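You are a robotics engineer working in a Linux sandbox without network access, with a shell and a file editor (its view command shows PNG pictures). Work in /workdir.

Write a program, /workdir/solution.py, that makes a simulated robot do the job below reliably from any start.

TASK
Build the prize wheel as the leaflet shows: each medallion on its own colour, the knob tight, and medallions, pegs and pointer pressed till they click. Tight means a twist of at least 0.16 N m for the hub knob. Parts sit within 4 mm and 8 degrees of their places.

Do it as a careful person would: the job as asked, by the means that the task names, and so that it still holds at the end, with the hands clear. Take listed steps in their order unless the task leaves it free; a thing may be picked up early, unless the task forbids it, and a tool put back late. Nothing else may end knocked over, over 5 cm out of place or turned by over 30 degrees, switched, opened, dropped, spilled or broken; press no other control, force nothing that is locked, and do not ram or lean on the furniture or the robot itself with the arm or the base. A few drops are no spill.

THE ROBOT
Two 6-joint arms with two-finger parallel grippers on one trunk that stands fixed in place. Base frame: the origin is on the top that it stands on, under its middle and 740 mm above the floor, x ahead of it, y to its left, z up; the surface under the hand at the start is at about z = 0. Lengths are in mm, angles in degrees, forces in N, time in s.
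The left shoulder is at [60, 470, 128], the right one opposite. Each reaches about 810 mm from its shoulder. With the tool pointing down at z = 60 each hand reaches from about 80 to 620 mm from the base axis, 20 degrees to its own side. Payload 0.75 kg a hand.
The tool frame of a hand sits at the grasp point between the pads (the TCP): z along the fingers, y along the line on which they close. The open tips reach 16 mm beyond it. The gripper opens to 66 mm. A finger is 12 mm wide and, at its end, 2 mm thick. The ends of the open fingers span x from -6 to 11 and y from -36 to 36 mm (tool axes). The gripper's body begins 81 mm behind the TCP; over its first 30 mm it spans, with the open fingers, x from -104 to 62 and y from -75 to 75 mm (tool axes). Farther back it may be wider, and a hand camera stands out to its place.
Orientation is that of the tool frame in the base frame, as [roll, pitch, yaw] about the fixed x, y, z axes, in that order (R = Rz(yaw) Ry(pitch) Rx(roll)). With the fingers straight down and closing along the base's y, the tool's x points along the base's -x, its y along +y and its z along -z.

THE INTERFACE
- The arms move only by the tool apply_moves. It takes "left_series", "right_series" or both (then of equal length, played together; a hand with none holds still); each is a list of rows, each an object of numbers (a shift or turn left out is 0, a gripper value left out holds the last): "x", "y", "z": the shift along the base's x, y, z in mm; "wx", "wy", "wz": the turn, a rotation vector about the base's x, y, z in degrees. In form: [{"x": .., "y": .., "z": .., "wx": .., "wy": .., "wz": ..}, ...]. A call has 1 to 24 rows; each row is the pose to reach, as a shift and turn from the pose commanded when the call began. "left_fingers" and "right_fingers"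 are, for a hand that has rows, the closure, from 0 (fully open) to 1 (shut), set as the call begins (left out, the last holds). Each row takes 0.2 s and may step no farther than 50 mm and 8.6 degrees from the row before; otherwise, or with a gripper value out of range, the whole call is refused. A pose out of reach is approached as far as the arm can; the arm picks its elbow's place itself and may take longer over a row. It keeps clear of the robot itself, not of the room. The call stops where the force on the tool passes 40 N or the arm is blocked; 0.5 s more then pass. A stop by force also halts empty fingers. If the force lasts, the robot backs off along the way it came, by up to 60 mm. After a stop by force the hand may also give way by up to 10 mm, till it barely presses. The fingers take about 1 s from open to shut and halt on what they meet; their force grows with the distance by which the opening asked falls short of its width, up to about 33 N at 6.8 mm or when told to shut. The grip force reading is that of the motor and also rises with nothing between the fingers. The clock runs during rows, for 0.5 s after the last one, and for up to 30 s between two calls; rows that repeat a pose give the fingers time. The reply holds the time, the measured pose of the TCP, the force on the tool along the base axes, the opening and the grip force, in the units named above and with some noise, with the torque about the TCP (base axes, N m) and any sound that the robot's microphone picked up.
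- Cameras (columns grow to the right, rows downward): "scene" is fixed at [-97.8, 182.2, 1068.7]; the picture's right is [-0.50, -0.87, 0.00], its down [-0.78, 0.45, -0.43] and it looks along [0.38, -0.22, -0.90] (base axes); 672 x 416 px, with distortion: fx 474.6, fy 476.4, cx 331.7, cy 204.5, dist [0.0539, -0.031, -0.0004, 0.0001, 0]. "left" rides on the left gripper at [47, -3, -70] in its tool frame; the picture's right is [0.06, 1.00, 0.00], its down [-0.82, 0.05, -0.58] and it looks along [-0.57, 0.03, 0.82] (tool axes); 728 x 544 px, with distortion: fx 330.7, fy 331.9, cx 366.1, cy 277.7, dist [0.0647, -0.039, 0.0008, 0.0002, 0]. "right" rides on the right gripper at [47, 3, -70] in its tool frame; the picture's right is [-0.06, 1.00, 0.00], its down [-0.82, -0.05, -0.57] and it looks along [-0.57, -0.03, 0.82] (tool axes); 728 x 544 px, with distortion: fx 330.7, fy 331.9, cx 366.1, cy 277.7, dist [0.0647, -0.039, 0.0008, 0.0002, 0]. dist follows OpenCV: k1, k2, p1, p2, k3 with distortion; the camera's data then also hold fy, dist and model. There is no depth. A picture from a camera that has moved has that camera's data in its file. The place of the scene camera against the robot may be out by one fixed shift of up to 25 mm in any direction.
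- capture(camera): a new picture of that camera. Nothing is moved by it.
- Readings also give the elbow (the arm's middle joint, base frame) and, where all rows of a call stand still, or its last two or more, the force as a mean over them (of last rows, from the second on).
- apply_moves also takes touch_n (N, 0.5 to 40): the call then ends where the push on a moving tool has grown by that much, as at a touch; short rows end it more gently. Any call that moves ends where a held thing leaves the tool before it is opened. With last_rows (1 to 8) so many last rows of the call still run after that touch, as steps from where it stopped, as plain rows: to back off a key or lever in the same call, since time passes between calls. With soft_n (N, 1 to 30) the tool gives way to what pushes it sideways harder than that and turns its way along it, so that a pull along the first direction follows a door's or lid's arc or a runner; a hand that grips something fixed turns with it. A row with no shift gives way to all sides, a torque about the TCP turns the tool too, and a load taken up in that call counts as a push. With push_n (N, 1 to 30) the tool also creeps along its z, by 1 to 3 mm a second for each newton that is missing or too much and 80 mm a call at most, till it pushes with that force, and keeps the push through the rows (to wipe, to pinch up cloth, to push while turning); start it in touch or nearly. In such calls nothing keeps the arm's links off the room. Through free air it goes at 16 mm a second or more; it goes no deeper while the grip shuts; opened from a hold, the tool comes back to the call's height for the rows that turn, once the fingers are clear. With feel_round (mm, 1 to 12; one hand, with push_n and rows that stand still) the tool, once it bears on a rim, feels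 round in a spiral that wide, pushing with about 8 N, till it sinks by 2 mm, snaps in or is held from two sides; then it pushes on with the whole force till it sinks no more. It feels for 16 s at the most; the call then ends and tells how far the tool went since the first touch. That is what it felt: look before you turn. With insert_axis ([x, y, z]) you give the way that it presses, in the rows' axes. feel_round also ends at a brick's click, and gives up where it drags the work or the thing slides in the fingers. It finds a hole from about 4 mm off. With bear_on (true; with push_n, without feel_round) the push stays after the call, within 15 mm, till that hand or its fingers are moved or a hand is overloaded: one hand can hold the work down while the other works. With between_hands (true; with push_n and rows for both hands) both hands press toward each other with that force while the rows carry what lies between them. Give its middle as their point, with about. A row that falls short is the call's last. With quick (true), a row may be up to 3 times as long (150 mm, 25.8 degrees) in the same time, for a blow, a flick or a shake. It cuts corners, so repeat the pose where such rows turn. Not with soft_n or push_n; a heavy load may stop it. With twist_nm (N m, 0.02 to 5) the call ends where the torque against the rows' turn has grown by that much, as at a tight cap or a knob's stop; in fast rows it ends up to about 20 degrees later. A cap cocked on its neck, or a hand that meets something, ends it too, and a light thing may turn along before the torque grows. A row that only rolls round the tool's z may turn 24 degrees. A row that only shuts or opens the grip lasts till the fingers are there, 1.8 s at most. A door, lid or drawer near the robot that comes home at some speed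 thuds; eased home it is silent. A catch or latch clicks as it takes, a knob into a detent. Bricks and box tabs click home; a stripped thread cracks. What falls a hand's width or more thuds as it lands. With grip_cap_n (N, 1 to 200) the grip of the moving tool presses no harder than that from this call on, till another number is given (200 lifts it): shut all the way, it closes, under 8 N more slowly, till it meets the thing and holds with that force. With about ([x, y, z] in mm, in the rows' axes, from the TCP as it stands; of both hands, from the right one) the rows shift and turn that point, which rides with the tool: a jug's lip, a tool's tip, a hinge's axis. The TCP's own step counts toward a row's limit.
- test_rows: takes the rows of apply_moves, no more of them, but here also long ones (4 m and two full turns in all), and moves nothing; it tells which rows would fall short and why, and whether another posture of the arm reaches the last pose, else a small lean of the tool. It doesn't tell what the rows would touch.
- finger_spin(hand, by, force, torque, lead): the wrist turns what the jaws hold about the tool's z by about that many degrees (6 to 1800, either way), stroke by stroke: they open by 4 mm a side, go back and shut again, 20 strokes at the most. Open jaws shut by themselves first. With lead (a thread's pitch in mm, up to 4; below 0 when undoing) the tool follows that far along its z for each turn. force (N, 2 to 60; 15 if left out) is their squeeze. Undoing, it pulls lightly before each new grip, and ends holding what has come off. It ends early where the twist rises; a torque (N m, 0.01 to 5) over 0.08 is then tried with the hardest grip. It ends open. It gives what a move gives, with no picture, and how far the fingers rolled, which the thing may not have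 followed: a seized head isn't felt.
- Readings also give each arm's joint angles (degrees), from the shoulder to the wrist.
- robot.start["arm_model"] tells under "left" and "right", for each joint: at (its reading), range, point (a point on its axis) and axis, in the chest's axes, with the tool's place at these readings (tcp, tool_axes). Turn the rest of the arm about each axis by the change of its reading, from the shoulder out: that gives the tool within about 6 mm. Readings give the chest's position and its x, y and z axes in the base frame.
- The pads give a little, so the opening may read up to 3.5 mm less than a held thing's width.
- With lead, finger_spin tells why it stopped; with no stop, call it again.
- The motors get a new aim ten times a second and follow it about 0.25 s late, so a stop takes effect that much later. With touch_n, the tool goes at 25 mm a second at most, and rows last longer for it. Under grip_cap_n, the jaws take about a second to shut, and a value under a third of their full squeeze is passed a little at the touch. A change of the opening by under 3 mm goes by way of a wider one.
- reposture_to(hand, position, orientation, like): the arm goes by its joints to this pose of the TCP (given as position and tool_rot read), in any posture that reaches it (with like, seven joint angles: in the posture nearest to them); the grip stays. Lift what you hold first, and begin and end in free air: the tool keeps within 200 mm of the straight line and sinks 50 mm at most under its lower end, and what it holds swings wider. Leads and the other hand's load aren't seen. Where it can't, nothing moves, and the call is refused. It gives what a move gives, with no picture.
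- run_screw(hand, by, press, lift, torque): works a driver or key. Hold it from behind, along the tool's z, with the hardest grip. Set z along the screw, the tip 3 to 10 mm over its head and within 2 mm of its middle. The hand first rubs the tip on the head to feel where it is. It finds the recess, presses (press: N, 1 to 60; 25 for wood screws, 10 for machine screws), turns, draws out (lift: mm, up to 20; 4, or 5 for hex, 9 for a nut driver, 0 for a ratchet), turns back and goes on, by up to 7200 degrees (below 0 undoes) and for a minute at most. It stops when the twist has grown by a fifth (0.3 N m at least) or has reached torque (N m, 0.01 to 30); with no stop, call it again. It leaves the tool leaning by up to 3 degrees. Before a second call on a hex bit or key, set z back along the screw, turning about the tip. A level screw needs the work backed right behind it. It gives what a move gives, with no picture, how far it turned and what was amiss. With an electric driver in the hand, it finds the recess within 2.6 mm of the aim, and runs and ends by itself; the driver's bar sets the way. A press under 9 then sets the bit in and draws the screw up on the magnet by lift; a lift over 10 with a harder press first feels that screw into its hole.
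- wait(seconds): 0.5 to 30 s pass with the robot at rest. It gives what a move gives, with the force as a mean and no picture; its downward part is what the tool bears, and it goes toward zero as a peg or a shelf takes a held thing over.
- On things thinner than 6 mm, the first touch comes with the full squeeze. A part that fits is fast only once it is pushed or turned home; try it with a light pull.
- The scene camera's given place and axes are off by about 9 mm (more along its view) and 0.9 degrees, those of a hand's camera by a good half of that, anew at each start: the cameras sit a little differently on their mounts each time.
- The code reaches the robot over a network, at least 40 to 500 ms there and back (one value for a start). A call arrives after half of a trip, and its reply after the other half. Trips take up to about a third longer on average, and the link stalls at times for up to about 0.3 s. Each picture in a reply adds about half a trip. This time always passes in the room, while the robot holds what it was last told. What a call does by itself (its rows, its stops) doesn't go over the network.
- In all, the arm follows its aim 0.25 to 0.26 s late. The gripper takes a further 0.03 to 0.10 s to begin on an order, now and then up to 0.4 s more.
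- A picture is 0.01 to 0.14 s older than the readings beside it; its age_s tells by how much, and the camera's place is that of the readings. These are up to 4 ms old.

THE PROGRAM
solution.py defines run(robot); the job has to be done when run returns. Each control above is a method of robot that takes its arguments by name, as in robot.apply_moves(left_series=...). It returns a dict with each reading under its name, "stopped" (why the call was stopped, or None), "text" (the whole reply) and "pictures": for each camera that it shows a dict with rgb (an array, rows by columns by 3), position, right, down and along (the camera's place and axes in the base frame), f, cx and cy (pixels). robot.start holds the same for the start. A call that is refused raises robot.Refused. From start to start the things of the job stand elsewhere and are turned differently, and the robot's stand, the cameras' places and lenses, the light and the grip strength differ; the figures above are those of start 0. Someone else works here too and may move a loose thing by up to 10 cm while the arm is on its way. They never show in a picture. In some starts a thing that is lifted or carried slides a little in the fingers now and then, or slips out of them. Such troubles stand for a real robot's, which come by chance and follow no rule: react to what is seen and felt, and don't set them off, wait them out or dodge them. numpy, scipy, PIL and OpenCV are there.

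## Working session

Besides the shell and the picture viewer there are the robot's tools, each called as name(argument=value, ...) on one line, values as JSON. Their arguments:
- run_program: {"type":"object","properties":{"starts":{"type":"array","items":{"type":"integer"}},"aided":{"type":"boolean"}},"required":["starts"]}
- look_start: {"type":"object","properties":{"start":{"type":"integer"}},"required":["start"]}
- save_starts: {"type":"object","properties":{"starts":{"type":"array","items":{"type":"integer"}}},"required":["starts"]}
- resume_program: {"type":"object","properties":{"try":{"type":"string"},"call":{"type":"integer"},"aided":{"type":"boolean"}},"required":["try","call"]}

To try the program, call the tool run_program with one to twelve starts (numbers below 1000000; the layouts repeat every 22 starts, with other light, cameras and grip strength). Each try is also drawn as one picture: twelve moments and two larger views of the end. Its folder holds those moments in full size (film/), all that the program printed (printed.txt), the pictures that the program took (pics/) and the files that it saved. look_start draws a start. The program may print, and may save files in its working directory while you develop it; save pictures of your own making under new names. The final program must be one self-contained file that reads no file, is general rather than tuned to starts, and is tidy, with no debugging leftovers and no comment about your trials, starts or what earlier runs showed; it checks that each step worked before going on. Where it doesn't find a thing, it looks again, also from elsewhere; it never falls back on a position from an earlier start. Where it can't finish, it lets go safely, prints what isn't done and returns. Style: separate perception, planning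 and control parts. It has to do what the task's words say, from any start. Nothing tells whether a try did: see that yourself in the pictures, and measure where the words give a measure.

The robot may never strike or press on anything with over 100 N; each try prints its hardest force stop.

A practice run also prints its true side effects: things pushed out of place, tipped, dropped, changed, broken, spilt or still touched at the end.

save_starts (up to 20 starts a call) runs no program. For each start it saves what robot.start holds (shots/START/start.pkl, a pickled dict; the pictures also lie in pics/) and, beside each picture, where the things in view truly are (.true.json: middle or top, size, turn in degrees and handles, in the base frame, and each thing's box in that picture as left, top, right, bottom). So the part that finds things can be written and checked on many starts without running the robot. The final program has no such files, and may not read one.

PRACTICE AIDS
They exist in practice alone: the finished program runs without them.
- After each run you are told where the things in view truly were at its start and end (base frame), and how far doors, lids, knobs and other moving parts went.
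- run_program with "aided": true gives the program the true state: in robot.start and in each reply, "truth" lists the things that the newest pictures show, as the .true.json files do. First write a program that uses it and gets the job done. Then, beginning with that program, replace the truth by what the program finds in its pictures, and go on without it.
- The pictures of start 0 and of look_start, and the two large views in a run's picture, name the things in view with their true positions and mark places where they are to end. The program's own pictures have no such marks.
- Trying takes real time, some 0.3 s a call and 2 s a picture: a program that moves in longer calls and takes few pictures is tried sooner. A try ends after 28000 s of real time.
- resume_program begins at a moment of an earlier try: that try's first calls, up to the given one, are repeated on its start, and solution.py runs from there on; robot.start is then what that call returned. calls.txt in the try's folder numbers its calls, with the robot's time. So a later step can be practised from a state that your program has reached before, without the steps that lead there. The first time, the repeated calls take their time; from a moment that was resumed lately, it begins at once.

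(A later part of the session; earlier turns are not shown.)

```bash
cd /workdir; cat src/e_parts.py src/f_bench.py
```

```text
# =============================================================================================
# Perception, third part: finding the small parts.
# =============================================================================================

def resting(kind, middle, yaw, tilt):
    """The pose of a part that stands (tilt 0), lies (90) or is upside down (180) on a spot."""
    frame = level(middle, yaw) @ pose(axes=rot([tilt, 0, 0])) @ pose(-UP * kind.height / 2)
    return shifted(frame, UP * (middle[2] - carry(frame, kind.corners)[:, 2].min()))


def match(view, kind, frame, shifts):
    """How well a picture shows a part at a pose after each shift, from 0 to 1.

    The part's colour has to fill its outline, and to end there in an edge on every side."""
    eye, middle = carry(inverse(frame), view.eye), carry(frame, UP * kind.height / 2)
    moves = (view.project(middle + shifts) - view.project(middle))[:, None]
    scores, sides = [], []
    for rows, (corners, colour) in zip(kind.outlines(eye, 2.5), kind.solids):
        if rows.shape[1]:
            pixels, normals, _ = view.across(carry(frame, rows[0]), *(rows[1:] @ frame[:3, :3].T))
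            normals *= max(view.focal[0] / length(eye) / 1.4, 1)
            core = (pixels + view.project(carry(frame, corners.mean(0)))) / 2
            inner, outer = (tone(sample(view.rgb, pixels + d * normals + moves)) for d in (-2, 1))
            inside, outside = (sample(view.likeness[colour], places + moves) / np.float32(255)
                               for places in (core, pixels + 3 * normals))
            scores.append([np.minimum(length(inner - outer) / .18, 1) * (1 - .6 * outside), inside])
            sides.append(np.maximum(unit(normals) @ spokes(8)[:, :2].T, 0) ** 4 + 1e-3)
    (edge, inside), sides = np.dstack(scores), np.vstack(sides)
    return np.prod(edge @ sides / sides.sum(0), 1) ** (1 / 8) * np.minimum(.25 + inside.mean(1), 1)


def locate(views, kind, frame, reach):
    """The best score over several pictures, and the pose for it, within `reach` on the level."""
    steps = np.arange(-reach, reach + .1, 1.25)
    shifts, scores = grid(steps, steps), []
    for view in views:
        score = match(view, kind, frame, shifts).reshape(len(steps), -1)
        scores.append((.2 * score + .8 * maximum_filter(score, 3)).ravel())
    scores = np.sum(scores, 0) / (len(views) + .2)
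    return scores.max(), shifted(frame, shifts[scores.argmax()])


def visible(view, points, space):
    """Which points a picture shows from near enough, with nothing large in the way."""
    sights = view.eye - points
    seen = view.shows(view.project(points)) & (length(sights) < 400) & (unit(sights)[:, 2] > .45)
    for way in (6, 16, 32, 60, 100):
        seen[seen] = space.distance((points + unit(sights) * way)[seen]) > 0
    return seen


def identify(views, kind, spot):
    """The best score and pose for a part near a spot on the floor, however it rests there."""
    found = []
    for tilt in (0, 90, 180):
        reach = 15 if kind is KNOB else 12.5 if tilt == 90 else 7.5
        found += [locate(views, kind, resting(kind, spot, yaw, tilt), reach)
                  for yaw in range(0, 360, 15 if tilt == 90 or kind is POINTER else 360)]
        best = max(found, key=lambda option: option[0] * (1 + .04 * option[1][2, 2]))
        if not .15 < best[0] < .75 or kind in (POINTER, BEARING):
            break
    return best


def blobs(views, kind, cells, seen):
    """The cells of a 4 mm map above which a patch of a part's colour stands out, best first."""
    points, strength = cells.reshape(-1, 3), 0
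    for rise in (min(kind.radius, .6 * kind.height), .7 * kind.height):
        total = np.zeros(len(points))
        for view, shown in zip(views, seen):
            pixels = view.project(points[shown] + UP * rise)
            total[shown] += sample(view.likeness[kind.solids[0][1]], pixels)
        layer = (total / (np.sum(seen, 0) + .3) / 255).reshape(cells.shape[:2])
        for size in (.8, 1.6, 3.2):
            strength = np.maximum(strength, gaussian_filter(layer, size) - gaussian_filter(layer, 4 * size))
    peaks = (strength == maximum_filter(strength, 5)) & (strength > .2)
    return cells[peaks][np.argsort(-strength[peaks])]


@dataclass(eq=False)
class Thing:
    """Something on the table, with the score of its detection."""
    shape: object
    frame: np.ndarray
    score: float = 1.0

    @property
    def middle(self):
        return carry(self.frame, UP * self.shape.height / 2)


def detect(views, kinds, cells, space):
    """Whatever looks like one of the parts on a map of the floor."""
    seen = [visible(view, cells.reshape(-1, 3) + 9 * UP, space) for view in views]
    for kind in kinds:
        for spot in blobs(views, kind, cells, seen)[:30 if kind is PEG else 14]:
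            around = spot + lathe((kind.radius, 6), (kind.radius, kind.height))[::4]
            shown = {view: visible(view, around, space).mean() for view in views}
            useful = sorted((view for view in views if shown[view] > .7),
                            key=lambda view: length(view.eye - spot) / shown[view] ** 2)[:5]
            if useful:
                score, frame = identify(useful, kind, spot)
                least = .33 if spot[2] < 10 else .5  # the wheel's own fittings resemble parts
                if score > least and space.distance(carry(frame, kind.corners) + 4 * UP).min() > -6:
                    yield Thing(kind, frame, score)


def distinct(things, taken):
    """The things, best first, without those that overlap a better one or a place that is taken."""
    def apart(one, other):
        axes = [carry(thing.frame, np.outer([.15, .5, .85], UP * thing.shape.height)) for thing in (one, other)]
        return length((axes[0] - axes[1][:, None])[..., :2]).min() / (one.shape.radius + other.shape.radius)

    kept = []
    for thing in sorted(things, key=lambda thing: -thing.score):
        if (all(apart(thing, other) > .9 for other in kept) and
                all(length(thing.middle - other.middle) > 18 for other in taken)):
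            kept.append(thing)
    return kept


# =============================================================================================
# Perception, fourth part: what is known about the bench and about the part in the hand.
# =============================================================================================

class Setback(Exception):
    """A step did not go as planned."""


class Space:
    """The table and the obstacles on it, given as pairs of a frame and its blocks."""

    def __init__(self, groups):
        rows = [(inverse(frame @ block.frame @ pose(UP * block.height / 2))[:3],
                 (block.half_x, block.half_y, block.height / 2), block.corner)
                for frame, blocks in groups for block in blocks]
        self.frames, self.halves, self.corners = map(np.float32, zip(*rows))

    def distance(self, points, stretch=1):
        """From each point to the nearest obstacle, negative inside, with heights stretched."""
        beyond = np.abs(self.frames[..., :3] @ np.float32(points).T + self.frames[..., 3:])
        x, y, z = (beyond - self.halves[..., None]).transpose(1, 0, 2)
        corner = self.corners[:, None]
        aside = self.joined(x + corner, y + corner) - corner
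        return np.minimum(self.joined(aside, z * stretch).min(0), points[:, 2] * stretch)

    @staticmethod
    def joined(a, b):
        return np.where(np.minimum(a, b) > 0, np.sqrt(a * a + b * b), np.maximum(a, b))

    def clearance(self, tool, body, stretch=1):
        """The least distance to a body on the tool, given as rows of point and radius."""
        return np.min(self.distance(carry(tool, body[:, :3]), stretch) - body[:, 3])


@dataclass(eq=False)
class Seat:
    """The place of a part on its holder, the base or the wheel."""
    kind: Kind
    holder: Thing
    place: np.ndarray
    entry: float  # how far above its place the part begins to fit closely
    guides: list  # shapes on the holder, with their places, that show where the seat is
    lead: float = 0.0  # how far a thinner tip stands out above the entry
    lean: float = 20.0  # the hand's best lean
    clicks: bool = False
    filled: bool = False

    @property
    def frame(self):
        return self.holder.frame @ self.place

    def expected(self):
        turn = 3 if isinstance(self.holder.shape, Wheel) else 1
        return Estimate(self.holder.frame, variances(3, 3, 1.5, .5, .5, turn)).at(self.place)

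    def sighted(self, view, estimate):
        """An estimate of the seat with what a picture adds; its share is 0 if that is nothing.

        A piece of the base's outline can mislead, so a surprise there needs a guide's support."""
        holder = replace(estimate, share=0).loosened(view.pose, WOBBLE).at(inverse(self.place))
        fit = recognise(view, self.holder.shape, holder.frame, holder.covariance)
        if fit:
            found, supported = self.guided(view, holder.updated(fit))
            surprise = length(gap(found.frame, estimate.frame)[:3])
            if supported or surprise < 3 or isinstance(self.holder.shape, Wheel):
                return found
        return self.guided(view, holder)[0]

    def guided(self, view, holder):
        """The seat's estimate from its holder's and from the guides, and whether any was seen."""
        supported = False
        for shape, place in self.guides:
            guide = holder.at(place).loosened(holder.frame @ place, .5, .5, .3, .1, .1, .1)
            if in_sight(view, shape, guide.frame) > 60:
                guide = guide.refined(view, shape, 10)
                trace("guide", shape, view, guide, holder.at(place))  # DEV
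                if guide.share > .35:
                    holder, supported = guide.at(inverse(place)), True
        return holder.at(self.place), supported


class Bench:
    """The large things, the loose parts, and the seats in the leaflet's steps."""

    def __init__(self, things, shoulders):
        self.base, self.tray, self.wheel, self.wheel_tray, self.leaflet = self.large = things
        self.shoulders, self.candidates, self.refuted = shoulders, [self.wheel], []
        self.fixtures = [drum((0, 0, 0), 48, 130), drum((0, 0, 0), 35, 600)]
        for foot in shoulders * [1, 1, 0]:
            self.fixtures += [drum(foot, 108, 22), drum(foot, 72, 160)]
        wall, lamp = self.leaflet.frame[0, 3] + 175, shoulders[0, 1] + 140  # behind and left of the table
        self.fixtures += [Block(pose([wall + 200, 0, 0]), 200, 900, 900),
                          Block(pose([0, lamp + 200, 0]), 900, 200, 900)]
        self.unseen = [Block(np.eye(4), 900, 900, SPACER.height)]  # till the parts are found
        axle, sockets = (AXLE, AXLE_AT), [pose(top - 8 * UP) for top in WHEEL.sockets]
        self.steps = [
            [Seat(BEARING, self.base, AXLE_AT, 42, [axle], lead=10)],
            [Seat(WHEEL, self.base, shifted(AXLE_AT, 12 * UP), 30, [(BEARING, AXLE_AT), axle],
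                  lead=10, lean=0)],
            [Seat(KNOB, self.wheel, pose(33 * UP), 7, [], lean=0)],
            [Seat(kind, self.wheel, pose(top - 7 * UP), 7, [], clicks=True)
             for kind, top in zip(MEDALLIONS, WHEEL.rings)],
            [Seat(PEG, self.wheel, place, 8, [(SOCKET, place)], clicks=True) for place in sockets],
            [Seat(SPACER, self.base, POST_AT, 68, [(POST, POST_AT)], lead=1)],
            [Seat(POINTER, self.base, POST_AT @ level(58 * UP, 180), 10, [(SPACER, POST_AT)],
                  lead=1, lean=10, clicks=True)]]
        self.seats = sum(self.steps, [])

    @property
    def mounted(self):
        return self.steps[1][0].filled

    @property
    def due(self):
        """The empty seats of the first step that has any."""
        return next(filter(None, ([seat for seat in step if not seat.filled] for step in self.steps)), [])

    @property
    def handles(self):
        """The fitted medallions, by which the wheel can be turned."""
        return [seat for seat in self.seats if seat.filled and seat.kind in MEDALLIONS]

    @property
    def parts(self):
        """Of each kind, the likeliest candidates: as many as are still to be fitted."""
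        wanted = [seat.kind for seat in self.seats if not seat.filled]
        ranked = sorted(self.candidates, key=lambda part: -part.score)
        return [part for kind in dict.fromkeys(wanted)
                for part in [part for part in ranked if part.shape is kind][:wanted.count(kind)]]

    @property
    def scatter(self):
        """The area about the parts tray and the base, in which the parts are looked for first."""
        return Area(self.tray.frame[:3, 3] + [-10, 80, 0], 290, 390)

    @property
    def table(self):
        """The area before the leaflet that the hands can search."""
        return Area(self.leaflet.frame[:3, 3] * [1, 0, 0] - [240, 0, 0], 340, 570)

    def space(self, without=()):
        things = [thing for thing in dict.fromkeys(self.large + self.parts) if thing not in without]
        return Space([(np.eye(4), self.fixtures + self.unseen)]
                     + [(thing.frame, thing.shape.blocks) for thing in things]
                     + [(seat.frame, seat.kind.blocks) for seat in self.seats
                        if seat.filled and seat.kind is not WHEEL])

    def floor(self, points):
        """The points moved up or down to the surface on which a part would rest there."""
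        heights = np.zeros(len(points))
        for plate in (self.tray, self.wheel_tray, self.base):
            local = np.abs(carry(inverse(plate.frame), points))
            heights[np.all(local[:, :2] < plate.shape.size[:2], 1)] = plate.shape.floor
        if self.mounted:
            hub = self.wheel.frame[:3, 3]
            heights[length((points - hub)[:, :2]) < WHEEL.RADIUS] = hub[2] + 8
        return np.c_[points[:, :2], heights]

    def move(self, thing, frame):
        """Notes where a large thing lies; the base and the wheel on it move together."""
        frame = level([*frame[:2, 3], thing.frame[2, 3]], heading(frame[:, 0]))
        if self.mounted and thing is self.base:
            self.wheel.frame = frame @ inverse(thing.frame) @ self.wheel.frame
        if self.mounted and thing is self.wheel:
            self.base.frame = shifted(self.base.frame, gap(frame, thing.frame)[:3])
        thing.frame = frame

    def review(self, view, held=None):
        """Follows the large things in the scene camera's picture. Tells if one was moved."""
        moved = False
        for thing in self.large:
            near, far = (recognise(view, thing.shape, thing.frame, variances(way, way, 1, .1, .1, turn))
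                         for way, turn in ((2, 1), (50, 90 if thing is self.wheel else 15)))
            fit = far if far and (not near or far.matched > 1.2 * near.matched) else near
            if fit and thing is not held:
                change = gap(fit.frame, thing.frame)
                if length(change[:2]) + abs(change[5]) > 7:
                    moved = True
                    self.move(thing, fit.frame)
        return moved

    def fill(self, seat, part):
        seat.filled = True
        self.candidates.remove(part)
        self.reshape_wheel()

    def empty(self, seat):
        seat.filled = False
        self.candidates.append(Thing(seat.kind, seat.frame))
        self.reshape_wheel()

    def reshape_wheel(self):
        fitted = [(carry(seat.place, UP * seat.kind.height), seat.kind.radius + 1)
                  for seat in self.seats if seat.filled and seat.holder is self.wheel]
        self.wheel.shape = Wheel(fitted) if fitted else WHEEL

    def take_stock(self, views, area):
        """Puts what the pictures show in an area in place of the candidates there."""
        wanted, self.unseen = {seat.kind for seat in self.seats if not seat.filled}, []
        space = self.space([part for part in self.candidates if part is not self.wheel])
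        cells = area.cells(4)
        cells = self.floor(cells.reshape(-1, 3)).reshape(cells.shape)
        found = list(detect(views, [kind for kind in KINDS if kind in wanted], cells, space))
        for part, other in itertools.product(found, self.refuted):
            if part.shape is other.shape and length(offset(part.frame, other.frame)[:5]) < 20:
                part.score *= .75
        for part in self.candidates:
            shown = sum(visible(view, part.middle[None], space)[0] for view in views)
            if part is self.wheel or shown < 2 or not area.holds(part.middle):
                found.append(part)
        self.candidates = distinct(found, [Thing(seat.kind, seat.frame) for seat in self.seats if seat.filled])


@dataclass
class Area:
    """A rectangle of the table."""
    middle: np.ndarray
    half_x: float
    half_y: float

    def cells(self, pitch):
        xs, ys = (np.arange(-half, half + 1, pitch) for half in (self.half_x, self.half_y))
        return (grid(xs, ys) + [*self.middle[:2], 0]).reshape(len(xs), len(ys), 3)

    def holds(self, point):
        return np.all(np.abs(point - self.middle)[:2] + 10 < (self.half_x, self.half_y))


def examined(view, part):
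    """A close look at a part that should rest as it was seen before: its estimate, or None."""
    if part.shape is WHEEL:
        guess = Estimate(part.frame, variances(4, 4, 2, .7, .7, 4))
        fit = recognise(view, WHEEL, guess.frame, guess.covariance)
        return fit and guess.updated(fit)
    lying = abs(part.frame[2, 2]) < .9
    turns = range(-20, 21, 10) if lying or part.shape is POINTER else [0]
    score, frame = max((locate([view], part.shape, turned(part.frame, UP * turn, part.middle), 10)
                        for turn in turns), key=lambda option: option[0])
    tilt = 7 if lying else 1
    guess = Estimate(frame, np.eye(6) / 100).loosened(
        pose(carry(frame, UP * part.shape.height / 2)), 1.5, 1.5, 1.2, tilt, tilt, 7)
    estimate = guess.refined(view, part.shape, 10)
    trace("examined", part, view, score, estimate)  # DEV
    return estimate if score > .35 and score + estimate.share > .85 else None


class Hold:
    """How a part sits in the fingers: its pose in the tool frame."""

    SEATED = (.8, .3, .8, .7, 3, 2)
    SLIPPED = (3.5, .3, 3.5, 1, 10, 5)

    def __init__(self, part, grasp, frame):
        self.part, self.grasp, self.arm = part, grasp, grasp.arm
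        axis, pinched = frame[:3, 2], carry(frame, UP * part.shape.pinch)
        clamped = turned(frame, swing(axis, axis * [1, 0, 1]), pinched)
        self.guess = self.frame = shifted(clamped, pinched * [0, -1, 0])

    @property
    def firm(self):
        return self.arm.holds(self.part.shape)

    @property
    def key(self):
        """The key of the grasp, changed if the part has swivelled far between the fingers."""
        side, pitch, spin = self.grasp.key
        actual = heading(self.frame[[2, 0], 2] * -1)
        return side, round(actual, -1) if abs(wrap(actual - pitch)) > 16 else pitch, spin

    @property
    def load(self):
        corners = carry(self.frame, self.part.shape.corners[::3])
        return np.c_[corners, np.zeros(len(corners))]

    def bringing(self, tool, target):
        """The pose near `tool` in which the hand has the part at a target."""
        return brought(tool, tool @ self.frame, target, self.part.shape)

    def sight(self, view):
        """Measures the part in a picture, then hides it there."""
        tool, kind = self.arm.tool, self.part.shape
        guess, pinch = Estimate(tool @ self.guess, np.eye(6) / 100), tool @ pose(GRIP)
        seated, slipped = (guess.loosened(pinch, doubt).refined(view, kind, count)
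                           for doubt, count in ((self.SEATED, 4), (self.SLIPPED, 16)))
        for angle in (20, -20, 40, -40, 60, -60) if seated.share < .65 and kind is not WHEEL else ():
            guess.frame = turned(tool @ self.guess, tool[:3, 1] * angle, pinch[:3, 3])
            slipped = max(slipped, guess.loosened(pinch, self.SLIPPED).refined(view, kind, 8),
                          key=lambda estimate: estimate.share)
        trace("hold", self, view, seated, slipped)  # DEV
        self.frame = inverse(tool) @ seated.frame
        if slipped.share > seated.share + .1:
            self.guess = self.frame = inverse(tool) @ slipped.frame
        eye = carry(inverse(tool @ self.frame), view.eye)
        for corners, _ in kind.solids:
            outline = silhouette(corners, eye, unit(corners.mean(0) - eye), 40)[0]
            view.hide(carry(tool @ self.frame, outline), 2)
```

```bash
cd /workdir; cat src/g_planning.py
```

```text
# =============================================================================================
# Planning, first part: paths and viewpoints.
# =============================================================================================

FINGER_BALLS = 144  # the first rows of `hand_body`


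@lru_cache
def hand_body(opening):
    """Balls that stand for the fingers, the gripper with its cameras, and the wrist."""
    balls = []
    for back in (0, 4, 9, 15, 22, 30, 40, 52, 68):
        half, inner = 5 + .366 * min(back, 60), opening / 2 + .1 * back
        outer = opening / 2 + 2 + .455 * min(back, 60)
        section = [(x * half, inner) for x in (-1, -.5, 0, .5, 1)]
        section += [(x * (5 + .2 * back), outer) for x in (-1, 0, 1)]
        balls += [(PAD + x, y * side, TIP - back, back / 20) for x, y in section for side in (1, -1)]
    balls += [(*p, 7) for p in grid((-35, -10, 15), np.linspace(-72, 72, 7), -84)]
    balls += [(*p, 7) for p in grid((38, 59), np.linspace(-72, 72, 7), -84)]
    balls += [(*p, 7) for p in grid((-108, -72), (-25, 0, 25), -84)]
    balls += [(*p, 7) for p in grid((-108, 59), (-40, 0, 40), -125)]
    return np.array(balls + [(47, 0, -72, 14), (0, 0, -150, 45), (0, 0, -200, 50)])


def line(start, goal, stride, turn=5.0):
    """Evenly spaced poses on the straight way from one pose to another."""
    way = gap(goal, start)
    count = int(np.ceil(max(length(way[:3]) / stride, length(way[3:]) / turn, 1)))
    return [pose(start[:3, 3] + way[:3] * share, rot(way[3:] * share) @ start[:3, :3])
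            for share in np.arange(1, count + 1) / count]


def joint_line(linkage, start, goal, stride=42.0, turn=7.0):
    speeds = np.array([linkage.jacobian(joints) @ (goal - start)
                       for joints in np.linspace(start, goal, 3)])
    count = max(length(speeds[:, :3]).max() / stride, length(speeds[:, 3:]).max() / turn,
                np.abs(goal - start).max() / (1.7 * turn), 1)
    return list(np.linspace(start, goal, int(np.ceil(count)) + 1)[1:])


def raised(linkage, joints, height):
    """The joints with the tool at least so high, drawn back where the arm is too short."""
    tool = linkage.tool(joints)
    rise = max(height - tool[2, 3], 0)
    upright = linkage.solve(shifted(tool, UP * rise), 4)
    if upright is not None and np.abs(upright - joints).max() < 45:
        return upright
    return joints - np.array([0, 1, .3, 0, 0, 0]) * rise / 11


def route(linkage, start, goal, space, body):
    """A path of joint angles that passes over the obstacles, no higher than it must."""
    def through(stops, *pace):
        return [joints for a, b in zip(stops, stops[1:]) if np.abs(a - b).max() > 1e-3
                for joints in joint_line(linkage, a, b, *pace)] or [goal]

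    def spare(joints):
        tool = linkage.tool(joints)
        wanted = min(22, *(room - 2 + .2 * length(tool[:3, 3] - end) for end, room in ends))
        return space.clearance(tool, body) - wanted

    ends = [(tool[:3, 3], space.clearance(tool, body)) for tool in map(linkage.tool, (start, goal))]
    options = []
    for height in (0, 80, 110, 150, 200, 260):
        stops = [start, raised(linkage, start, height), raised(linkage, goal, height), goal]
        folded = np.r_[(start[0] + goal[0]) / 2, REST[1:5], (start[5] + goal[5]) / 2]
        for stops in [stops] + [stops[:2] + [folded] + stops[2:]] * (height > 150):
            options.append((min(map(spare, through(stops, 18))), through(stops)))
            if options[-1][0] >= 0:
                return options[-1][1]
    return max(options, key=lambda option: option[0])[1]


def shortfall(value, wanted, scale):
    return (max(wanted - value, 0) / scale) ** 2


def excess(value, limit, scale):
    return shortfall(limit, value, scale)


def leeway(linkage, tool):
    """How far a commanded pose is from those that the robot refuses as too near its own foot."""
    balls = np.array([(x, y * side, z, radius) for side in (1, -1) for x, y, z, radius in (
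        (3, 20, 5, 16), (0, 23, -49, 36), (0, 45, -114, 48), (50, 0, -80, 18), (-80, 0, -105, 30))])
    centres = carry(tool, balls[:, :3]) - linkage.shoulder
    aside, up = length(centres[:, :2]), centres[:, 2]
    return np.min(np.minimum(np.hypot(aside - 50, up + 71) - 64, np.hypot(aside, up) - 50) - balls[:, 3])


def strain(rig, tool):
    """How awkward a pose is: forearm rolled, hand spun far, wrist or elbow nearly straight, the
    arm far out or close to the trunk, or the hand close to the arm's foot."""
    linkage = rig.linkage
    joints = linkage.solve(tool, 6)
    if joints is None or joints[4] < 12:
        return np.inf
    reach = length((tool[:3, 3] - linkage.shoulder)[:2])
    ahead, aside, _ = -linkage.shoulder @ rot([0, 0, joints[0]])
    cost = ((joints[3] / 120) ** 2 + (joints[5] / 350) ** 2 + shortfall(joints[4], 30, 20)
            + shortfall(joints[2], 45, 30) + excess(reach, 570, 150)
            + shortfall(np.hypot(aside, max(ahead - reach - 50, 0)), 150, 30))
    if reach < 260:
        cost += shortfall(leeway(linkage, linkage.tool(rig.order(joints))), 10, 5)
    return cost


def lifted(linkage, tool, height):
    """A pose so much higher, and drawn away from the arm's foot if that is near. It lies in the
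    plane between the fingers, so that these neither hide nor brush what stays behind."""
    outward = (tool[:3, 3] - linkage.shoulder) * [1, 1, 0]
    shift = UP * height + unit(outward) * np.clip(165 - length(outward), 0, abs(height) / 2)
    return shifted(tool, shift - tool[:3, 1] * (shift @ tool[:3, 1]))


def vantages(rig, targets, space, distances, count, seed):
    """Random postures, well clear of everything, from which the camera sees some target."""
    chance, body, found = np.random.default_rng(seed), hand_body(WIDE_OPEN), []
    sight = rig.mount[:3, :3] @ unit(np.array([0, -.38, 1]))
    for target in chance.choice(targets, 8 * count):
        yaw = heading(target - rig.linkage.shoulder)
        axes = (hand_axes(yaw, chance.uniform(-22, 28)) @ rot([chance.normal(0, 8), 0, 0])
                @ rot([0, 0, chance.normal(0, 45)]))
        reach = rig.mount[:3, 3] + sight * chance.uniform(*distances)
        tool = pose(target - axes @ reach, axes)
        wrist = carry(tool, [0, 0, -rig.linkage.hand]) - rig.linkage.shoulder
        if length(wrist[:2]) > 160 and strain(rig, tool) < .35 and space.clearance(tool, body) > 45:
            found.append(rig.linkage.solve(tool))
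        if len(found) == count:
            break
    return found


def in_picture(camera, points):
    """Which points a hand camera at this pose has in view, past its open fingers."""
    x, y, depth = carry(inverse(camera), points).T
    x, y = np.abs(x) / np.maximum(depth, 1), y / np.maximum(depth, 1)
    return (y > -.68) & (y < .45) & np.where(y < -.3, x < .9, x < .3 + .25 * y)


def cover(rig, cells, space, seed):
    """Few postures whose pictures show each cell of the table twice, from near and apart."""
    postures = vantages(rig, cells, space, (200, 290), 250, seed)
    cameras = [rig.linkage.tool(joints) @ rig.mount for joints in postures]
    sights = np.array([camera[:3, 3] - cells for camera in cameras]).reshape(-1, len(cells), 3)
    useful = (length(sights) < 350) & (unit(sights)[..., 2] > .55)
    useful &= np.array([in_picture(camera, cells) for camera in cameras], bool).reshape(useful.shape)
    needed, chosen = np.full(len(cells), 2), []
    while postures and np.max(useful @ needed) > len(cells) / 60:
        best = np.argmax(useful @ needed)
        chosen.append(postures[best])
        needed = np.maximum(needed - useful[best], 0)
        useful &= ~(useful[best] & (np.sum(unit(sights) * unit(sights[best]), -1) > .96))
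    return chosen


def tour(start, postures):
    """The postures in an order that keeps the ways short."""
    left = list(postures)
    while left:
        start = left.pop(int(np.argmin([length(joints - start) for joints in left])))
        yield start


# =============================================================================================
# Planning, second part: grasps, and the way of a part to its seat.
# =============================================================================================

HOVER = 45  # how far above a grasp the hand first looks at the part
STANDOFF = 7  # how far above a seat's entry a part is lined up
STROKE = 300  # degrees that the hand turns the knob at a time
FORK = 42  # the opening with which the fingers pass over a medallion


@dataclass
class Grasp:
    """A pose of a hand at a part. Grasps with the same key hold the part alike."""
    cost: float
    arm: object
    key: tuple
    tool: np.ndarray
    opening: float


def brought(tool, frame, target, kind):
    """Where a tool goes when its part goes from a frame to a target; round parts aren't spun."""
    if kind is POINTER:
        return target @ inverse(frame) @ tool
    tilted = turned(tool, swing(frame[:3, 2], target[:3, 2]), frame[:3, 3])
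    return shifted(tilted, target[:3, 3] - frame[:3, 3])


def lookout(tool, seat):
    """The pose from which the camera sees a seat past the part that `tool` would set in it."""
    above = shifted(tool, UP * (seat.entry + seat.lead + STANDOFF))
    return above @ pose((seat.kind.radius + 12) * np.array([-.5, 0, -1.3]))


def lowest(tool, opening):
    return carry(tool, hand_body(round(opening))[:16, :3])[:, 2].min()


def crowding(tool, kind, space):
    """The cost of the neighbours' nearness to a hand at a part, and the opening that suits."""
    options, room = [], space.clearance(tool, hand_body(round(2 * kind.radius)), 4)
    for spare in (7, 13, 22):
        opening = round(min(2 * kind.radius + spare, WIDE_OPEN))
        room = min(room, space.clearance(tool, hand_body(opening)[:FINGER_BALLS], 4))
        options.append((shortfall(spare, 22, 25) + shortfall(room, 6, 4), opening))
    return min(options)


class Stop:
    """A pose in which a part rests or is seated, with the best grasp of each key there."""

    ATTITUDES = [(pitch, spin, hand_axes(spin, pitch))
                 for pitch in range(-180, 180, 10) for spin in range(0, 360, 15)]

    def __init__(self, planner, frame, seat=None):
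        self.frame, self.seat, self.grasps = frame, seat, {}
        self.onward = 0 if seat else np.inf
        kind = planner.kind
        for cost, arm, key, tool in sorted(self.reachable(planner), key=lambda option: option[0]):
            limit = self.grasps[key].cost if key in self.grasps else planner.limit
            if cost < limit:
                above = lookout(tool, seat) if seat else lifted(arm.linkage, tool, HOVER)
                crowded, opening = crowding(tool, kind, planner.space)
                cost += crowded + strain(arm.rig, above) / 2
                if cost < limit:
                    self.grasps[key] = Grasp(cost, arm, key, tool, opening)

    def reachable(self, planner):
        kind, seat = planner.kind, self.seat
        floor = carry(self.frame, kind.corners)[:, 2].min()
        for pitch, spin, axes in self.ATTITUDES:
            _, roll, steepness = -self.frame[2, :3] @ axes
            if steepness < .6 or abs(roll) > .52 or seat and kind is KNOB and pitch:
                continue
            tool = self.frame @ pose(UP * kind.pinch, axes) @ pose(-GRIP)
            tool = shifted(tool, UP * max(floor + 1.5 - lowest(tool, 2 * kind.radius + 7), 0))
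            cost = 3 * roll ** 2 + 1.5 * (1 - steepness)
            if seat:
                cost = ((pitch - seat.lean) / 45) ** 2 + excess(abs(pitch), 30, 6)
            if kind is POINTER:
                cost += (wrap(spin - 180) / 400) ** 2
            for arm in planner.arms:
                total = cost + strain(arm.rig, tool) / 2 + planner.whim(arm, pitch, spin)
                if total < np.inf and seat and kind is KNOB:
                    total += shortfall(-arm.linkage.solve(tool)[5], 140, 60)
                yield total, arm, (arm.side, pitch, spin * (kind is POINTER)), tool


@dataclass
class Leg:
    """One carry of a part: how it is taken, and how and where it is set down."""
    cost: float
    take: Grasp = None
    give: Grasp = None
    stop: Stop = None


class Planner:
    """Finds a part's way to a seat. Where no one grasp suits both ends, the part is set down
    between, to be grasped anew or by the other hand. After setbacks it tries other grasps."""

    def __init__(self, bench, arms, part, seats, hold, setbacks):
        self.bench, self.arms, self.part, self.seats = bench, arms, part, seats
        self.kind, self.space = part.shape, bench.space([part])
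        self.whims = np.random.default_rng(setbacks).uniform(0, .25 * min(setbacks, 6), (2, 60))
        self.limit = 6 + 4 * setbacks  # the cost of a grasp that is too awkward to try
        self.start = {hold.key: hold.grasp} if hold else Stop(self, part.frame).grasps
        self.detour = (2 if self.kind is PEG else 1.3) - (.7 * setbacks if hold else 0)

    def whim(self, arm, pitch, spin):
        return self.whims[self.arms.index(arm), [pitch // 10 + 18, spin // 15 + 36]].sum()

    @staticmethod
    def cheapest(grasps, stops):
        legs = (Leg(take.cost + stop.grasps[key].cost + stop.onward, take, stop.grasps[key], stop)
                for stop in stops for key, take in grasps.items() if key in stop.grasps)
        return min(legs, key=lambda leg: leg.cost, default=Leg(np.inf))

    def goals(self):
        """The seats as stops, each with the turn of the wheel that it needs first."""
        wheel = self.bench.wheel
        present = wheel.frame
        goals = {Stop(self, seat.frame, seat): 0 for seat in self.seats}
        if self.bench.handles and self.seats[0].holder is wheel:
            for shoulder in self.bench.shoulders:
                facing = heading(carry(inverse(present), shoulder))
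                turn, seat = min(((wrap(facing - heading(seat.place[:, 3])), seat) for seat in self.seats),
                                 key=lambda option: abs(option[0]))
                wheel.frame = present @ level((0, 0, 0), turn)
                self.space = self.bench.space([self.part])
                stop = Stop(self, seat.frame, seat)
                goals[stop], stop.onward = turn, .4
        wheel.frame = present
        self.space = self.bench.space([self.part])
        return goals

    def spots(self):
        """Free and level spots: one handy for each arm, and two for both."""
        spots = self.bench.floor(grid(range(110, 500, 15), range(-450, 260, 15)))
        spots = spots[(spots[:, 2] < 5) | (spots[:, 2] < 25) & (self.kind is not PEG)]
        room = np.zeros(len(spots))
        for radius in range(0, 65, 5):
            free = room == radius
            ring = (spots[free, None] + spokes(16) * radius + 4 * UP).reshape(-1, 3)
            even = np.abs(self.space.distance(ring) - 4) < 1 + 99 * (radius > self.kind.radius + 12)
            room[free] += 5 * even.reshape(-1, 16).all(1)
        cramped = np.maximum(self.kind.radius + 40 - room, 0) ** 2 / 2
        reaches = length((spots[:, None] - self.bench.shoulders)[..., :2]).T
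        aims = [*np.abs(reaches - 430), *(np.max(reaches.T + bias, 1) for bias in ((40, 0), (0, 40)))]
        return spots[sorted({np.argmin(aim + cramped) for aim in aims})]

    def stages(self):
        if self.kind is WHEEL:  # there is room for it only where it was taken
            return [Stop(self, self.part.frame)]
        poses = [(yaw, 0) for yaw in range(0, 360, 45 if self.kind is POINTER else 360)]
        if min((abs(pitch) for _, pitch, _ in self.start), default=0) > 30:
            poses += [(yaw, 90) for yaw in range(0, 360, 30)]
        return [Stop(self, resting(self.kind, spot, *attitude))
                for spot in self.spots() for attitude in poses]

    def next_leg(self):
        """The first carry of the cheapest way, and the turn of the wheel that it needs first."""
        goals = self.goals()
        leg = self.cheapest(self.start, goals)
        if leg.cost > self.detour + .2:
            stages = self.stages()
            for stage in stages * 3:
                stage.onward = max(self.detour, .1) + self.cheapest(stage.grasps, [*goals, *stages]).cost
            leg = self.cheapest(self.start, stages if self.detour < 0 else [*goals, *stages])
        if leg.cost == np.inf:
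            raise Setback(f"no hand can take the {self.kind.name} to its seat")
        return leg, goals.get(leg.stop, 0)

    def refuge(self):
        """The carry that sets the held part down on a free spot."""
        stages = self.stages()
        for stage in stages:
            stage.onward = 0
        leg = self.cheapest(self.start, stages)
        if leg.cost == np.inf:
            raise Setback(f"there is no room to set the {self.kind.name} down")
        return leg


def easiest(options, purpose):
    """The rest of the option that begins with the least cost."""
    cost, *rest = min(options, key=lambda option: option[0], default=[np.inf])
    if cost == np.inf:
        raise Setback(f"no hand can {purpose}")
    return rest


def wrench(arms, seat):
    """An arm, and the pose in which it holds the fitted knob with a whole stroke before it."""
    options = []
    for arm in arms:
        yaw = heading(seat.frame[:3, 3] - arm.linkage.shoulder) + STROKE / 2
        tool = pose(carry(seat.frame, UP * (KNOB.pinch + 1)), hand_axes(yaw)) @ pose(-GRIP)
        options.append((strain(arm.rig, shifted(tool, 25 * UP)), arm, tool))
    return easiest(options, "turn the knob")


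def thumb(space, arms, seat):
    """An arm, and the pose in which its shut fingers rest on the middle of a fitted part."""
    options, top = [], carry(seat.frame, UP * seat.kind.height)
    for arm, lean in itertools.product(arms, range(0, 50, 10)):
        axes = hand_axes(heading(top - arm.linkage.shoulder), lean)
        tool = pose(top, axes) @ pose([-PAD - min(lean, 4), 0, -TIP])
        room = space.clearance(shifted(tool, 6 * UP), hand_body(0))
        cost = strain(arm.rig, shifted(tool, UP * HOVER)) + (lean / 45) ** 2 + shortfall(room, 5, 2)
        options.append((cost, arm, tool))
    return easiest(options, f"press on the {seat.kind.name}")


def fork(bench, arms, turn):
    """An arm, a medallion's seat, the pose in the wheel's frame in which the open fingers
    straddle that medallion, and the share of a turn through which they can lead it."""
    options = []
    for arm, seat, spin, lean, share in itertools.product(arms, bench.handles, (0, 180), (0, 20),
                                                          (1, .6, .3)):
        axes = hand_axes(heading(seat.place[:, 3]) + spin, lean)
        place = seat.place @ pose(18 * UP, axes) @ pose(-GRIP)
        tools = [bench.wheel.frame @ level(UP * rise, angle) @ place for rise in (0, HOVER)
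                 for angle in np.sign(turn) * np.linspace(-4, share * abs(turn) + 8, 9)]
        cost = max(strain(arm.rig, tool) for tool in tools)
        if cost < 3 and np.ptp([arm.linkage.solve(tool)[5] for tool in tools]) < 250:
            options.append((cost + .3 * (spin == 0) + 1 / share, arm, seat, place, share))
    return easiest(options, "turn the wheel")
```

```bash
cd /workdir; cat src/h_control.py; cat dev/hook.py dev/x5.py dev/build.sh dev/final.sh dev/ed.py
```

```text
# =============================================================================================
# Control, first part: moving one arm.
# =============================================================================================

class Arm:
    """One arm, moved in true (calibrated) coordinates, with its sag and friction allowed for."""

    STIFFNESS = 2900  # of the shoulder, in N mm for each degree
    SHOULDER, SPIN = np.eye(6)[[1, 5]]

    def __init__(self, robot, side):
        self.robot, self.side = robot, side
        self.linkage = Linkage(robot.start["arm_model"][side], robot.start["chest position"])
        self.rest = REST + [np.sign(self.linkage.shoulder[1]) * 5, 0, 0, 0, 0, 0]
        self.clicks = self.shakes = 0
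        self.take(robot.start)
        camera = View(robot.start["pictures"][side]).pose
        self.rig = HandRig(self.linkage, inverse(self.linkage.tool(self.readings)) @ camera)
        self.command = self.balance

    def take(self, reply):
        axes = Rotation.from_euler("xyz", reply[self.side + "_tool_rot"], degrees=True).as_matrix()
        angles = np.array(reply[self.side + "_joint angles"])[Linkage.MOVING] * self.linkage.signs
        self.readings = self.linkage.sharpen(angles, pose(reply[self.side + "_position"], axes))
        self.opening, self.torque = reply[self.side + "_opening"], reply[self.side + "_torque"][2]
        for line in reply["text"].splitlines():
            if line.startswith("heard"):  # a part snaps home, and pops as it comes loose again
                self.clicks += line.count("snap") - line.count("pop")

    @property
    def joints(self):
        return self.readings + self.rig.error(self.readings)

    @property
    def balance(self):
        """The command under which the arm would stay as it is and push on nothing."""
        return self.rig.order(self.joints)

    @property
    def tool(self):
        return self.linkage.tool(self.joints)

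    @property
    def tip(self):
        return carry(self.tool, GRIP)

    @property
    def parked(self):
        return np.abs(self.joints - self.rest).max() < 10

    @property
    def reach(self):
        return length((self.tip - self.linkage.shoulder)[:2])

    def holds(self, kind):
        return -4.5 < self.opening - 2 * kind.radius < .6

    def friction(self, joints):
        """The degrees by which each joint trails; the shoulder's grow with its load."""
        reach = length((self.linkage.tool(joints)[:3, 3] - self.linkage.shoulder)[:2])
        return np.array([.22, max(reach, 280) / 680, .48, .19, .15, .4])

    def posture(self, tool):
        joints = self.linkage.solve(tool)
        if joints is None:
            raise Setback(f"the {self.side} arm does not reach")
        return joints

    def play(self, orders, opening=None, **options):
        """One call of the robot, through commanded joint angles. Returns why it stopped, if so."""
        origin, rows = self.linkage.tool(self.command), [np.zeros(6)]
        for order in orders:
            row = gap(self.linkage.tool(order), origin)
            if length(row[3:] - rows[-1][3:]) > 180:
                row[3:] -= 360 * unit(row[3:])
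            rows.append(row)
        options[self.side + "_series"] = [dict(zip(("x", "y", "z", "wx", "wy", "wz"), row.tolist()))
                                          for row in rows[1:]]
        if opening is not None:
            options[self.side + "_fingers"] = float(np.clip(1 - opening / WIDE_OPEN, 0, 1))
        reply = self.robot.apply_moves(**options)
        self.take(reply)
        self.command = self.balance if reply["stopped"] else orders[-1]
        trace("play", self)  # DEV
        if reply["stopped"] and not ("twist_nm" in options and "torque" in reply["stopped"]):
            raise Setback(reply["stopped"])
        return reply["stopped"]

    def follow(self, path, **options):
        """Runs through true joint angles, each led by its friction. Tells if it got to the end."""
        orders, lead, last, self.shakes = [self.command], np.zeros(6), self.joints, 0
        for joints in path:
            lead, last = np.clip(lead + (joints - last) / .04, -1, 1), joints
            order = self.rig.order(joints) + self.friction(joints) * lead
            orders += joint_line(self.linkage, orders[-1], order, 48, 8.2)
        for first in range(1, len(orders), 24):
            if self.play(orders[first:first + 24], **options):
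                return False
            lag = gap(self.linkage.tool(self.command), self.linkage.tool(self.balance))
            if length(lag[:3]) > 35:
                self.command = self.balance
                raise Setback(f"the {self.side} arm was held up")
        trace("follow", self, last)  # DEV
        return True

    def shake(self, order):
        """Commands joint angles with a fading tremor, which frees the joints from their friction."""
        tremor = np.outer([-2.2, 2, -1.8, 1.55, -1.3, 1.1, 0], self.friction(order) * [1, 1, -1, 1, -1, 1])
        self.play(joint_line(self.linkage, self.command, order, 12, 3) + list(order + tremor))

    def settle(self, goal, tolerance=np.inf, point=GRIP):
        """Brings a point of the tool to rest within a tolerance of where it is in a nearby pose."""
        joints, mended = self.posture(goal), np.zeros(6)
        for attempt in range(8):
            self.shake(self.rig.order(joints))
            miss = length((carry(self.tool, point) - carry(goal, point)) * [1, 1, .3])
            trace("settle", carry(self.tool, point) - carry(goal, point))  # DEV
            if attempt > 2 and miss > 3.5:
                self.command = self.command - mended
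                raise Setback(f"the {self.side} hand does not get to its place")
            self.shakes += 1
            mending = (self.joints - joints) / min(self.shakes + .6, 5)
            self.command, mended = self.command + mending, mended + mending
            if miss < tolerance * (1 + attempt / 6):
                break

    def travel(self, goal, space, load=np.zeros((0, 4)), **options):
        body = np.vstack([hand_body(round(options.get("opening", self.opening))), load])
        self.follow(route(self.linkage, self.joints, goal, space, body), **options)

    def glide(self, goal, stride=15.0, **options):
        """Moves the tool straight to a pose."""
        self.follow([self.posture(tool) for tool in line(self.tool, goal, stride)], **options)

    def rise(self, height, **options):
        """Moves the tool straight up, as far as the arm reaches."""
        path = map(self.linkage.solve, line(self.tool, lifted(self.linkage, self.tool, height), 12))
        self.follow([joints for joints in path if joints is not None], **options)

    def over(self, goal, height):
        """The pose, so high over a goal, from which `sink` leads to it."""
        reach = length((carry(goal, GRIP) - self.linkage.shoulder)[:2])
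        return self.linkage.tool(self.posture(goal) - self.SHOULDER * np.degrees(height / reach))

    def sink(self, depth, force, free=0.0):
        """Moves the hand down (or up) till it has gone so far, pushes so hard, or something clicks.

        Only the shoulder moves, so friction holds the other joints true. The first `free` mm are
        known to be clear. Returns the way that is left."""
        reach, friction = self.reach, self.friction(self.joints)[1]
        way, aim, clicks = np.sign(depth), self.tip[2] - depth, self.clicks
        for _ in range(16):
            left = way * (self.tip[2] - aim)
            push = way * (self.command - self.balance)[1] - friction
            spare = .2 + force * reach / self.STIFFNESS - max(push, 0)
            trace("sink", left, push * self.STIFFNESS / reach)  # DEV
            if left < .8 or spare < .1 or self.clicks > clicks:
                break
            stride = min(np.degrees(left / reach), np.degrees(free / reach) + min(spare, .6))
            turn, free = way * (max(-push, 0) + max(stride, .15)) * self.SHOULDER, 0
            self.play([self.command + turn * share for share in (.33, .66, 1, 1)])
        return left

    def grip(self):
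        self.play([self.command], opening=0)
        self.play([self.command] * 2)

    def relax(self):
        """Ceases to push."""
        self.play(joint_line(self.linkage, self.command, self.balance, 12, 3))

    def release(self, opening):
        self.relax()
        self.play([self.command] * 4, opening=opening)

    def spin(self, angle):
        """Turns the hand clockwise about its own axis."""
        turns = np.linspace(0, angle, int(abs(angle) / 20) + 2)[1:, None]
        self.play(list(self.command + turns * self.SPIN))

    def look(self):
        view = View(self.robot.capture(camera=self.side)["pictures"][self.side])
        view.rig, view.joints = self.rig, self.readings
        view.pose = self.rig.camera(self.readings)
        trace("look", self, view)  # DEV
        return view

    def mask(self, view):
        for outline in Fingers(self.opening).sides:
            view.hide(carry(self.tool, outline), 3)
        return view

# ---------------- DEV ----------------
import pickle, time, os, traceback, resource
np.set_printoptions(suppress=True,precision=2,linewidth=220)
VIEWS=[]; FITS=[]; T0=time.time(); LOGF=None
def log(*a):
    global LOGF
    LOGF=LOGF or open('log.txt','w'); print(*a,file=LOGF,flush=True)
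def r1(x): return str(np.round(np.asarray(x,float),1).tolist()).replace(',','')
STD=('clock','left_','right_','chest','left joints','right joints')
class Halt(BaseException): pass
class Spy:
    def __init__(s,robot): s.r=robot; s.start=robot.start; s.Refused=robot.Refused; s.n=0; s.truth=robot.start.get('truth'); s.t=0; s.all=list(s.truth or []); s.start0={k:v for k,v in robot.start.items() if k!='pictures'}; s.clock=0
    def __getattr__(s,k):
        def f(**a):
            if os.path.exists('/workdir/HALT'): raise Halt()
            t=time.time(); s.n+=1; r=getattr(s.r,k)(**a); s.t+=time.time()-t
            if r.get('truth'): s.truth=r['truth']
            if k=='capture': s.pic=r['pictures'][a['camera']]; log(f'#{s.n} capture',a['camera']); return r
            side=a.get('hand') or ('left' if 'left_series' in a else 'right'); s.clock=r.get('clock',s.clock)
            o={x[-7:]:(np.round(y,2).tolist() if not isinstance(y,str) else y) for x,y in a.items() if 'series' not in x}
            ex=[l for l in r['text'].split('\n') if l and not l.startswith(STD+('stops so',))]; ex=[l[:170] for l in ex]
            if side+'_position' in r: log(f'#{s.n}',side[0],len(a.get(side+'_series',[])),o or '','t',r['clock'],r1(r[side+'_position']),'f',r1(r[side+'_wrist_force']),'tq',r[side+'_torque'][2],'op',r[side+'_opening'],ex or '')
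            else: log(f'#{s.n}',k,r['text'])
            return r
        return f
def true_of(kind,frame):
    c=carry(frame,UP*kind.height/2+[20*(kind is POINTER),0,0]); L=[t for t in SPY.truth or [] if t['name'].endswith(kind.name)]
    if not L: return ''
    t=min(L,key=lambda t:length(t['centre']-c)); return 'ERR %s tilt %d/%d'%(r1(c-t['centre']),np.degrees(np.arccos(np.clip(frame[2,2],-1,1))),t['tilt'])
def keep(tag,kind,est): FITS.append((SPY.n,tag,kind.name,est.frame,est.share))
def trace(tag,*a):
    if tag=='sight': sh,g,f,d=a; log('   sight',type(sh).__name__,'doubt %.1f m %.0f sh %.2f'%(d,f.matched,f.share),r1(gap(f.frame,g)))
    elif tag=='fingers': log('   fingers %.2f'%a[1].share)
    elif tag=='follow': arm,q=a; log('      miss',r1(gap(arm.tool,arm.linkage.tool(q))[:3]),'q',q.round(0))
    elif tag=='play': pass
    elif tag=='look':
        arm,v=a; v.n=SPY.n; VIEWS.append(dict(n=SPY.n,pic={k:x for k,x in SPY.pic.items() if k!='rgb'},side=arm and arm.side,joints=v.joints,opening=arm and arm.opening,pose=v.pose,mount=arm and arm.rig.mount,truth=SPY.truth))
    elif tag=='guide': k,v,g,p=a; keep(tag,k,g); log('   guide',k.name,'%.2f'%g.share,r1(gap(g.frame,p.frame)[:3]))
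    elif tag=='examined': p,v,sc,e=a; keep(tag,p.shape,e); log('  EXAM %.2f %.2f'%(sc,e.share),r1(gap(e.frame,p.frame)),true_of(p.shape,e.frame))
    elif tag=='closer': p,e=a; keep(tag,p.shape,e); log('  CLOSER %.2f'%e.share,r1(gap(e.frame,p.frame)),true_of(p.shape,e.frame))
    elif tag=='confirm': p,e,g=a; keep(tag,p.shape,e); log('  CONFIRM %.2f'%e.share,r1(gap(e.frame,g.frame)),true_of(p.shape,e.frame))
    elif tag=='hold':
        h,v,s1,s2=a; k=h.part.shape; keep('seated',k,s1); keep('slipped',k,s2); I=inverse(h.arm.tool); FITS.append((SPY.n,'guess',k.name,h.arm.tool@h.guess,0))
        log('  HOLD %.2f'%s1.share,r1(gap(I@s1.frame,h.guess)[:5]),'%.2f'%s2.share,r1(gap(I@s2.frame,h.guess)[:5]),true_of(k,s1.frame))
    elif tag=='line_up': h,t,w=a; log('  LINE way',r1(w),'target',r1(t.frame[:3,3]),'sh %.2f'%t.share)
    elif tag=='leg':
        p,l,t=a; log('LEG #%d'%SPY.n,p.shape.name,r1(p.middle),'up %.1f cost %.1f'%(p.frame[2,2],l.cost),l.take.key,'op',l.take.opening,l.give.opening,'seat' if l.stop.seat else 'stage %.1f'%l.stop.frame[2,2],r1(l.stop.frame[:3,3]),'turn %.0f'%t)
    elif tag=='checkpoint':
        checkpoint(a[0],a[1][0].kind.name)
        if a[1][0].kind is BEARING:
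            for p in a[0].bench.candidates: log('  PART',p.shape.name,'%.2f'%p.score,r1(p.middle),'up %.1f'%p.frame[2,2],'' if p in a[0].bench.parts else 'spare')
        if UNTIL and UNTIL(a[0]): raise Halt()
    elif tag=='setback':
        log('SETBACK #%d'%SPY.n,a[0]); SB.append(SPY.n); print('   at',SPY.n)
        if len(SB)>=MAXSB: raise Halt()
    elif tag=='sink': log('      sink left %.1f push %.1f'%a)
    elif tag=='settle': log('      settle',r1(a[0]))
    else: log('  ',tag,*a)
RESUME=None; UNTIL=None; SB=[]; MAXSB=12
class _P(pickle.Pickler):
    def persistent_id(s,o):
        if isinstance(o,Spy): return 'SPY'
        return s.names.get(id(o))
class _U(pickle.Unpickler):
    def persistent_load(s,n): return eval(n,globals())
def checkpoint(job,name=''):
    G=globals(); me=Job.__module__
    with open(f'ck{SPY.n}.pkl','wb') as f:
        p=_P(f); p.names={id(v):k for k,v in G.items() if k not in('job','SPY') and ((isinstance(v,type) or callable(v)) and getattr(v,'__module__',0)==me or type(v).__module__==me)}
        for i,m in enumerate(MEDALLIONS): p.names[id(m)]=f'MEDALLIONS[{i}]'
        p.dump((job,SPY.all,SPY.start0))
    log('CHECKPOINT',SPY.n,name,'real %.0f cpu %.0f'%(time.time()-T0,time.process_time()))
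def main(job):
    for task in (job.build, job.recover, lambda: job.persist(lambda setbacks: job.withdraw())):
        try: task()
        except (Setback, SPY.Refused) as setback: print("gave up:", setback)
    print(job.arrears())
def run(robot):
    global SPY,job
    SPY=Spy(robot); job=None
    try:
        if RESUME:
            job,SPY.all,SPY.start0=_U(open('/workdir/runs/%s/ck%d.pkl'%RESUME[:2],'rb')).load(); SPY.n=RESUME[-1]
            Job.orient=lambda self: None
            if not hasattr(job.bench,'fixtures'): job.bench.fixtures=job.bench.robot
            if not hasattr(job,'tight'): job.tight=True
            for a in job.arms:
                if not hasattr(a,'clicks'): a.clicks=(a.side=='left')*sum(s.filled and s.clicks for s in job.bench.seats)
        else: job=Job(SPY)
        main(job); print('DONE')
    except Halt: print('HALTED')
    except Exception: log(traceback.format_exc()); print(traceback.format_exc()[-700:])
    finally:
        print('calls',SPY.n,'real %.0f robot %.0f cpu %.0f mem %d'%(time.time()-T0,SPY.t,time.process_time(),resource.getrusage(0).ru_maxrss/1000))
        checkpoint(job,'end')
        pickle.dump(dict(views=VIEWS,fits=FITS,start=SPY.start0,rigs={a.side:(a.rig.given,a.rig.values) for a in job.arms},marks={}),open('log.pkl','wb'))
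MAXSB=12
#!/bin/sh
cd /workdir; cat src/*.py dev/hook.py "$@" > solution.py; python3 -c "import solution"
#!/bin/sh
cd /workdir; cat src/*.py | grep -v '# DEV' > solution.py; python3 -c "import solution"; grep -n 'trace\|DEV' solution.py; wc -l solution.py
import glob
def sub(old,new,count=1):
    hits=[(f,open(f).read()) for f in sorted(glob.glob('/workdir/src/*.py'))+['/workdir/dev/hook.py']]
    hits=[(f,s) for f,s in hits if old in s]
    n=sum(s.count(old) for f,s in hits)
    assert n==count, (n,old[:80])
    for f,s in hits: open(f,'w').write(s.replace(old,new))
def block(first,until,new):
    """replace from `first` up to (not including) `until`"""
    hits=[(f,open(f).read()) for f in sorted(glob.glob('/workdir/src/*.py'))+['/workdir/dev/hook.py']]
    hits=[(f,s) for f,s in hits if first in s]; assert len(hits)==1 and hits[0][1].count(first)==1,(len(hits),first)
    f,s=hits[0]; a=s.index(first); b=s.index(until,a+len(first)) if until else len(s)
    open(f,'w').write(s[:a]+new+s[b:])
```

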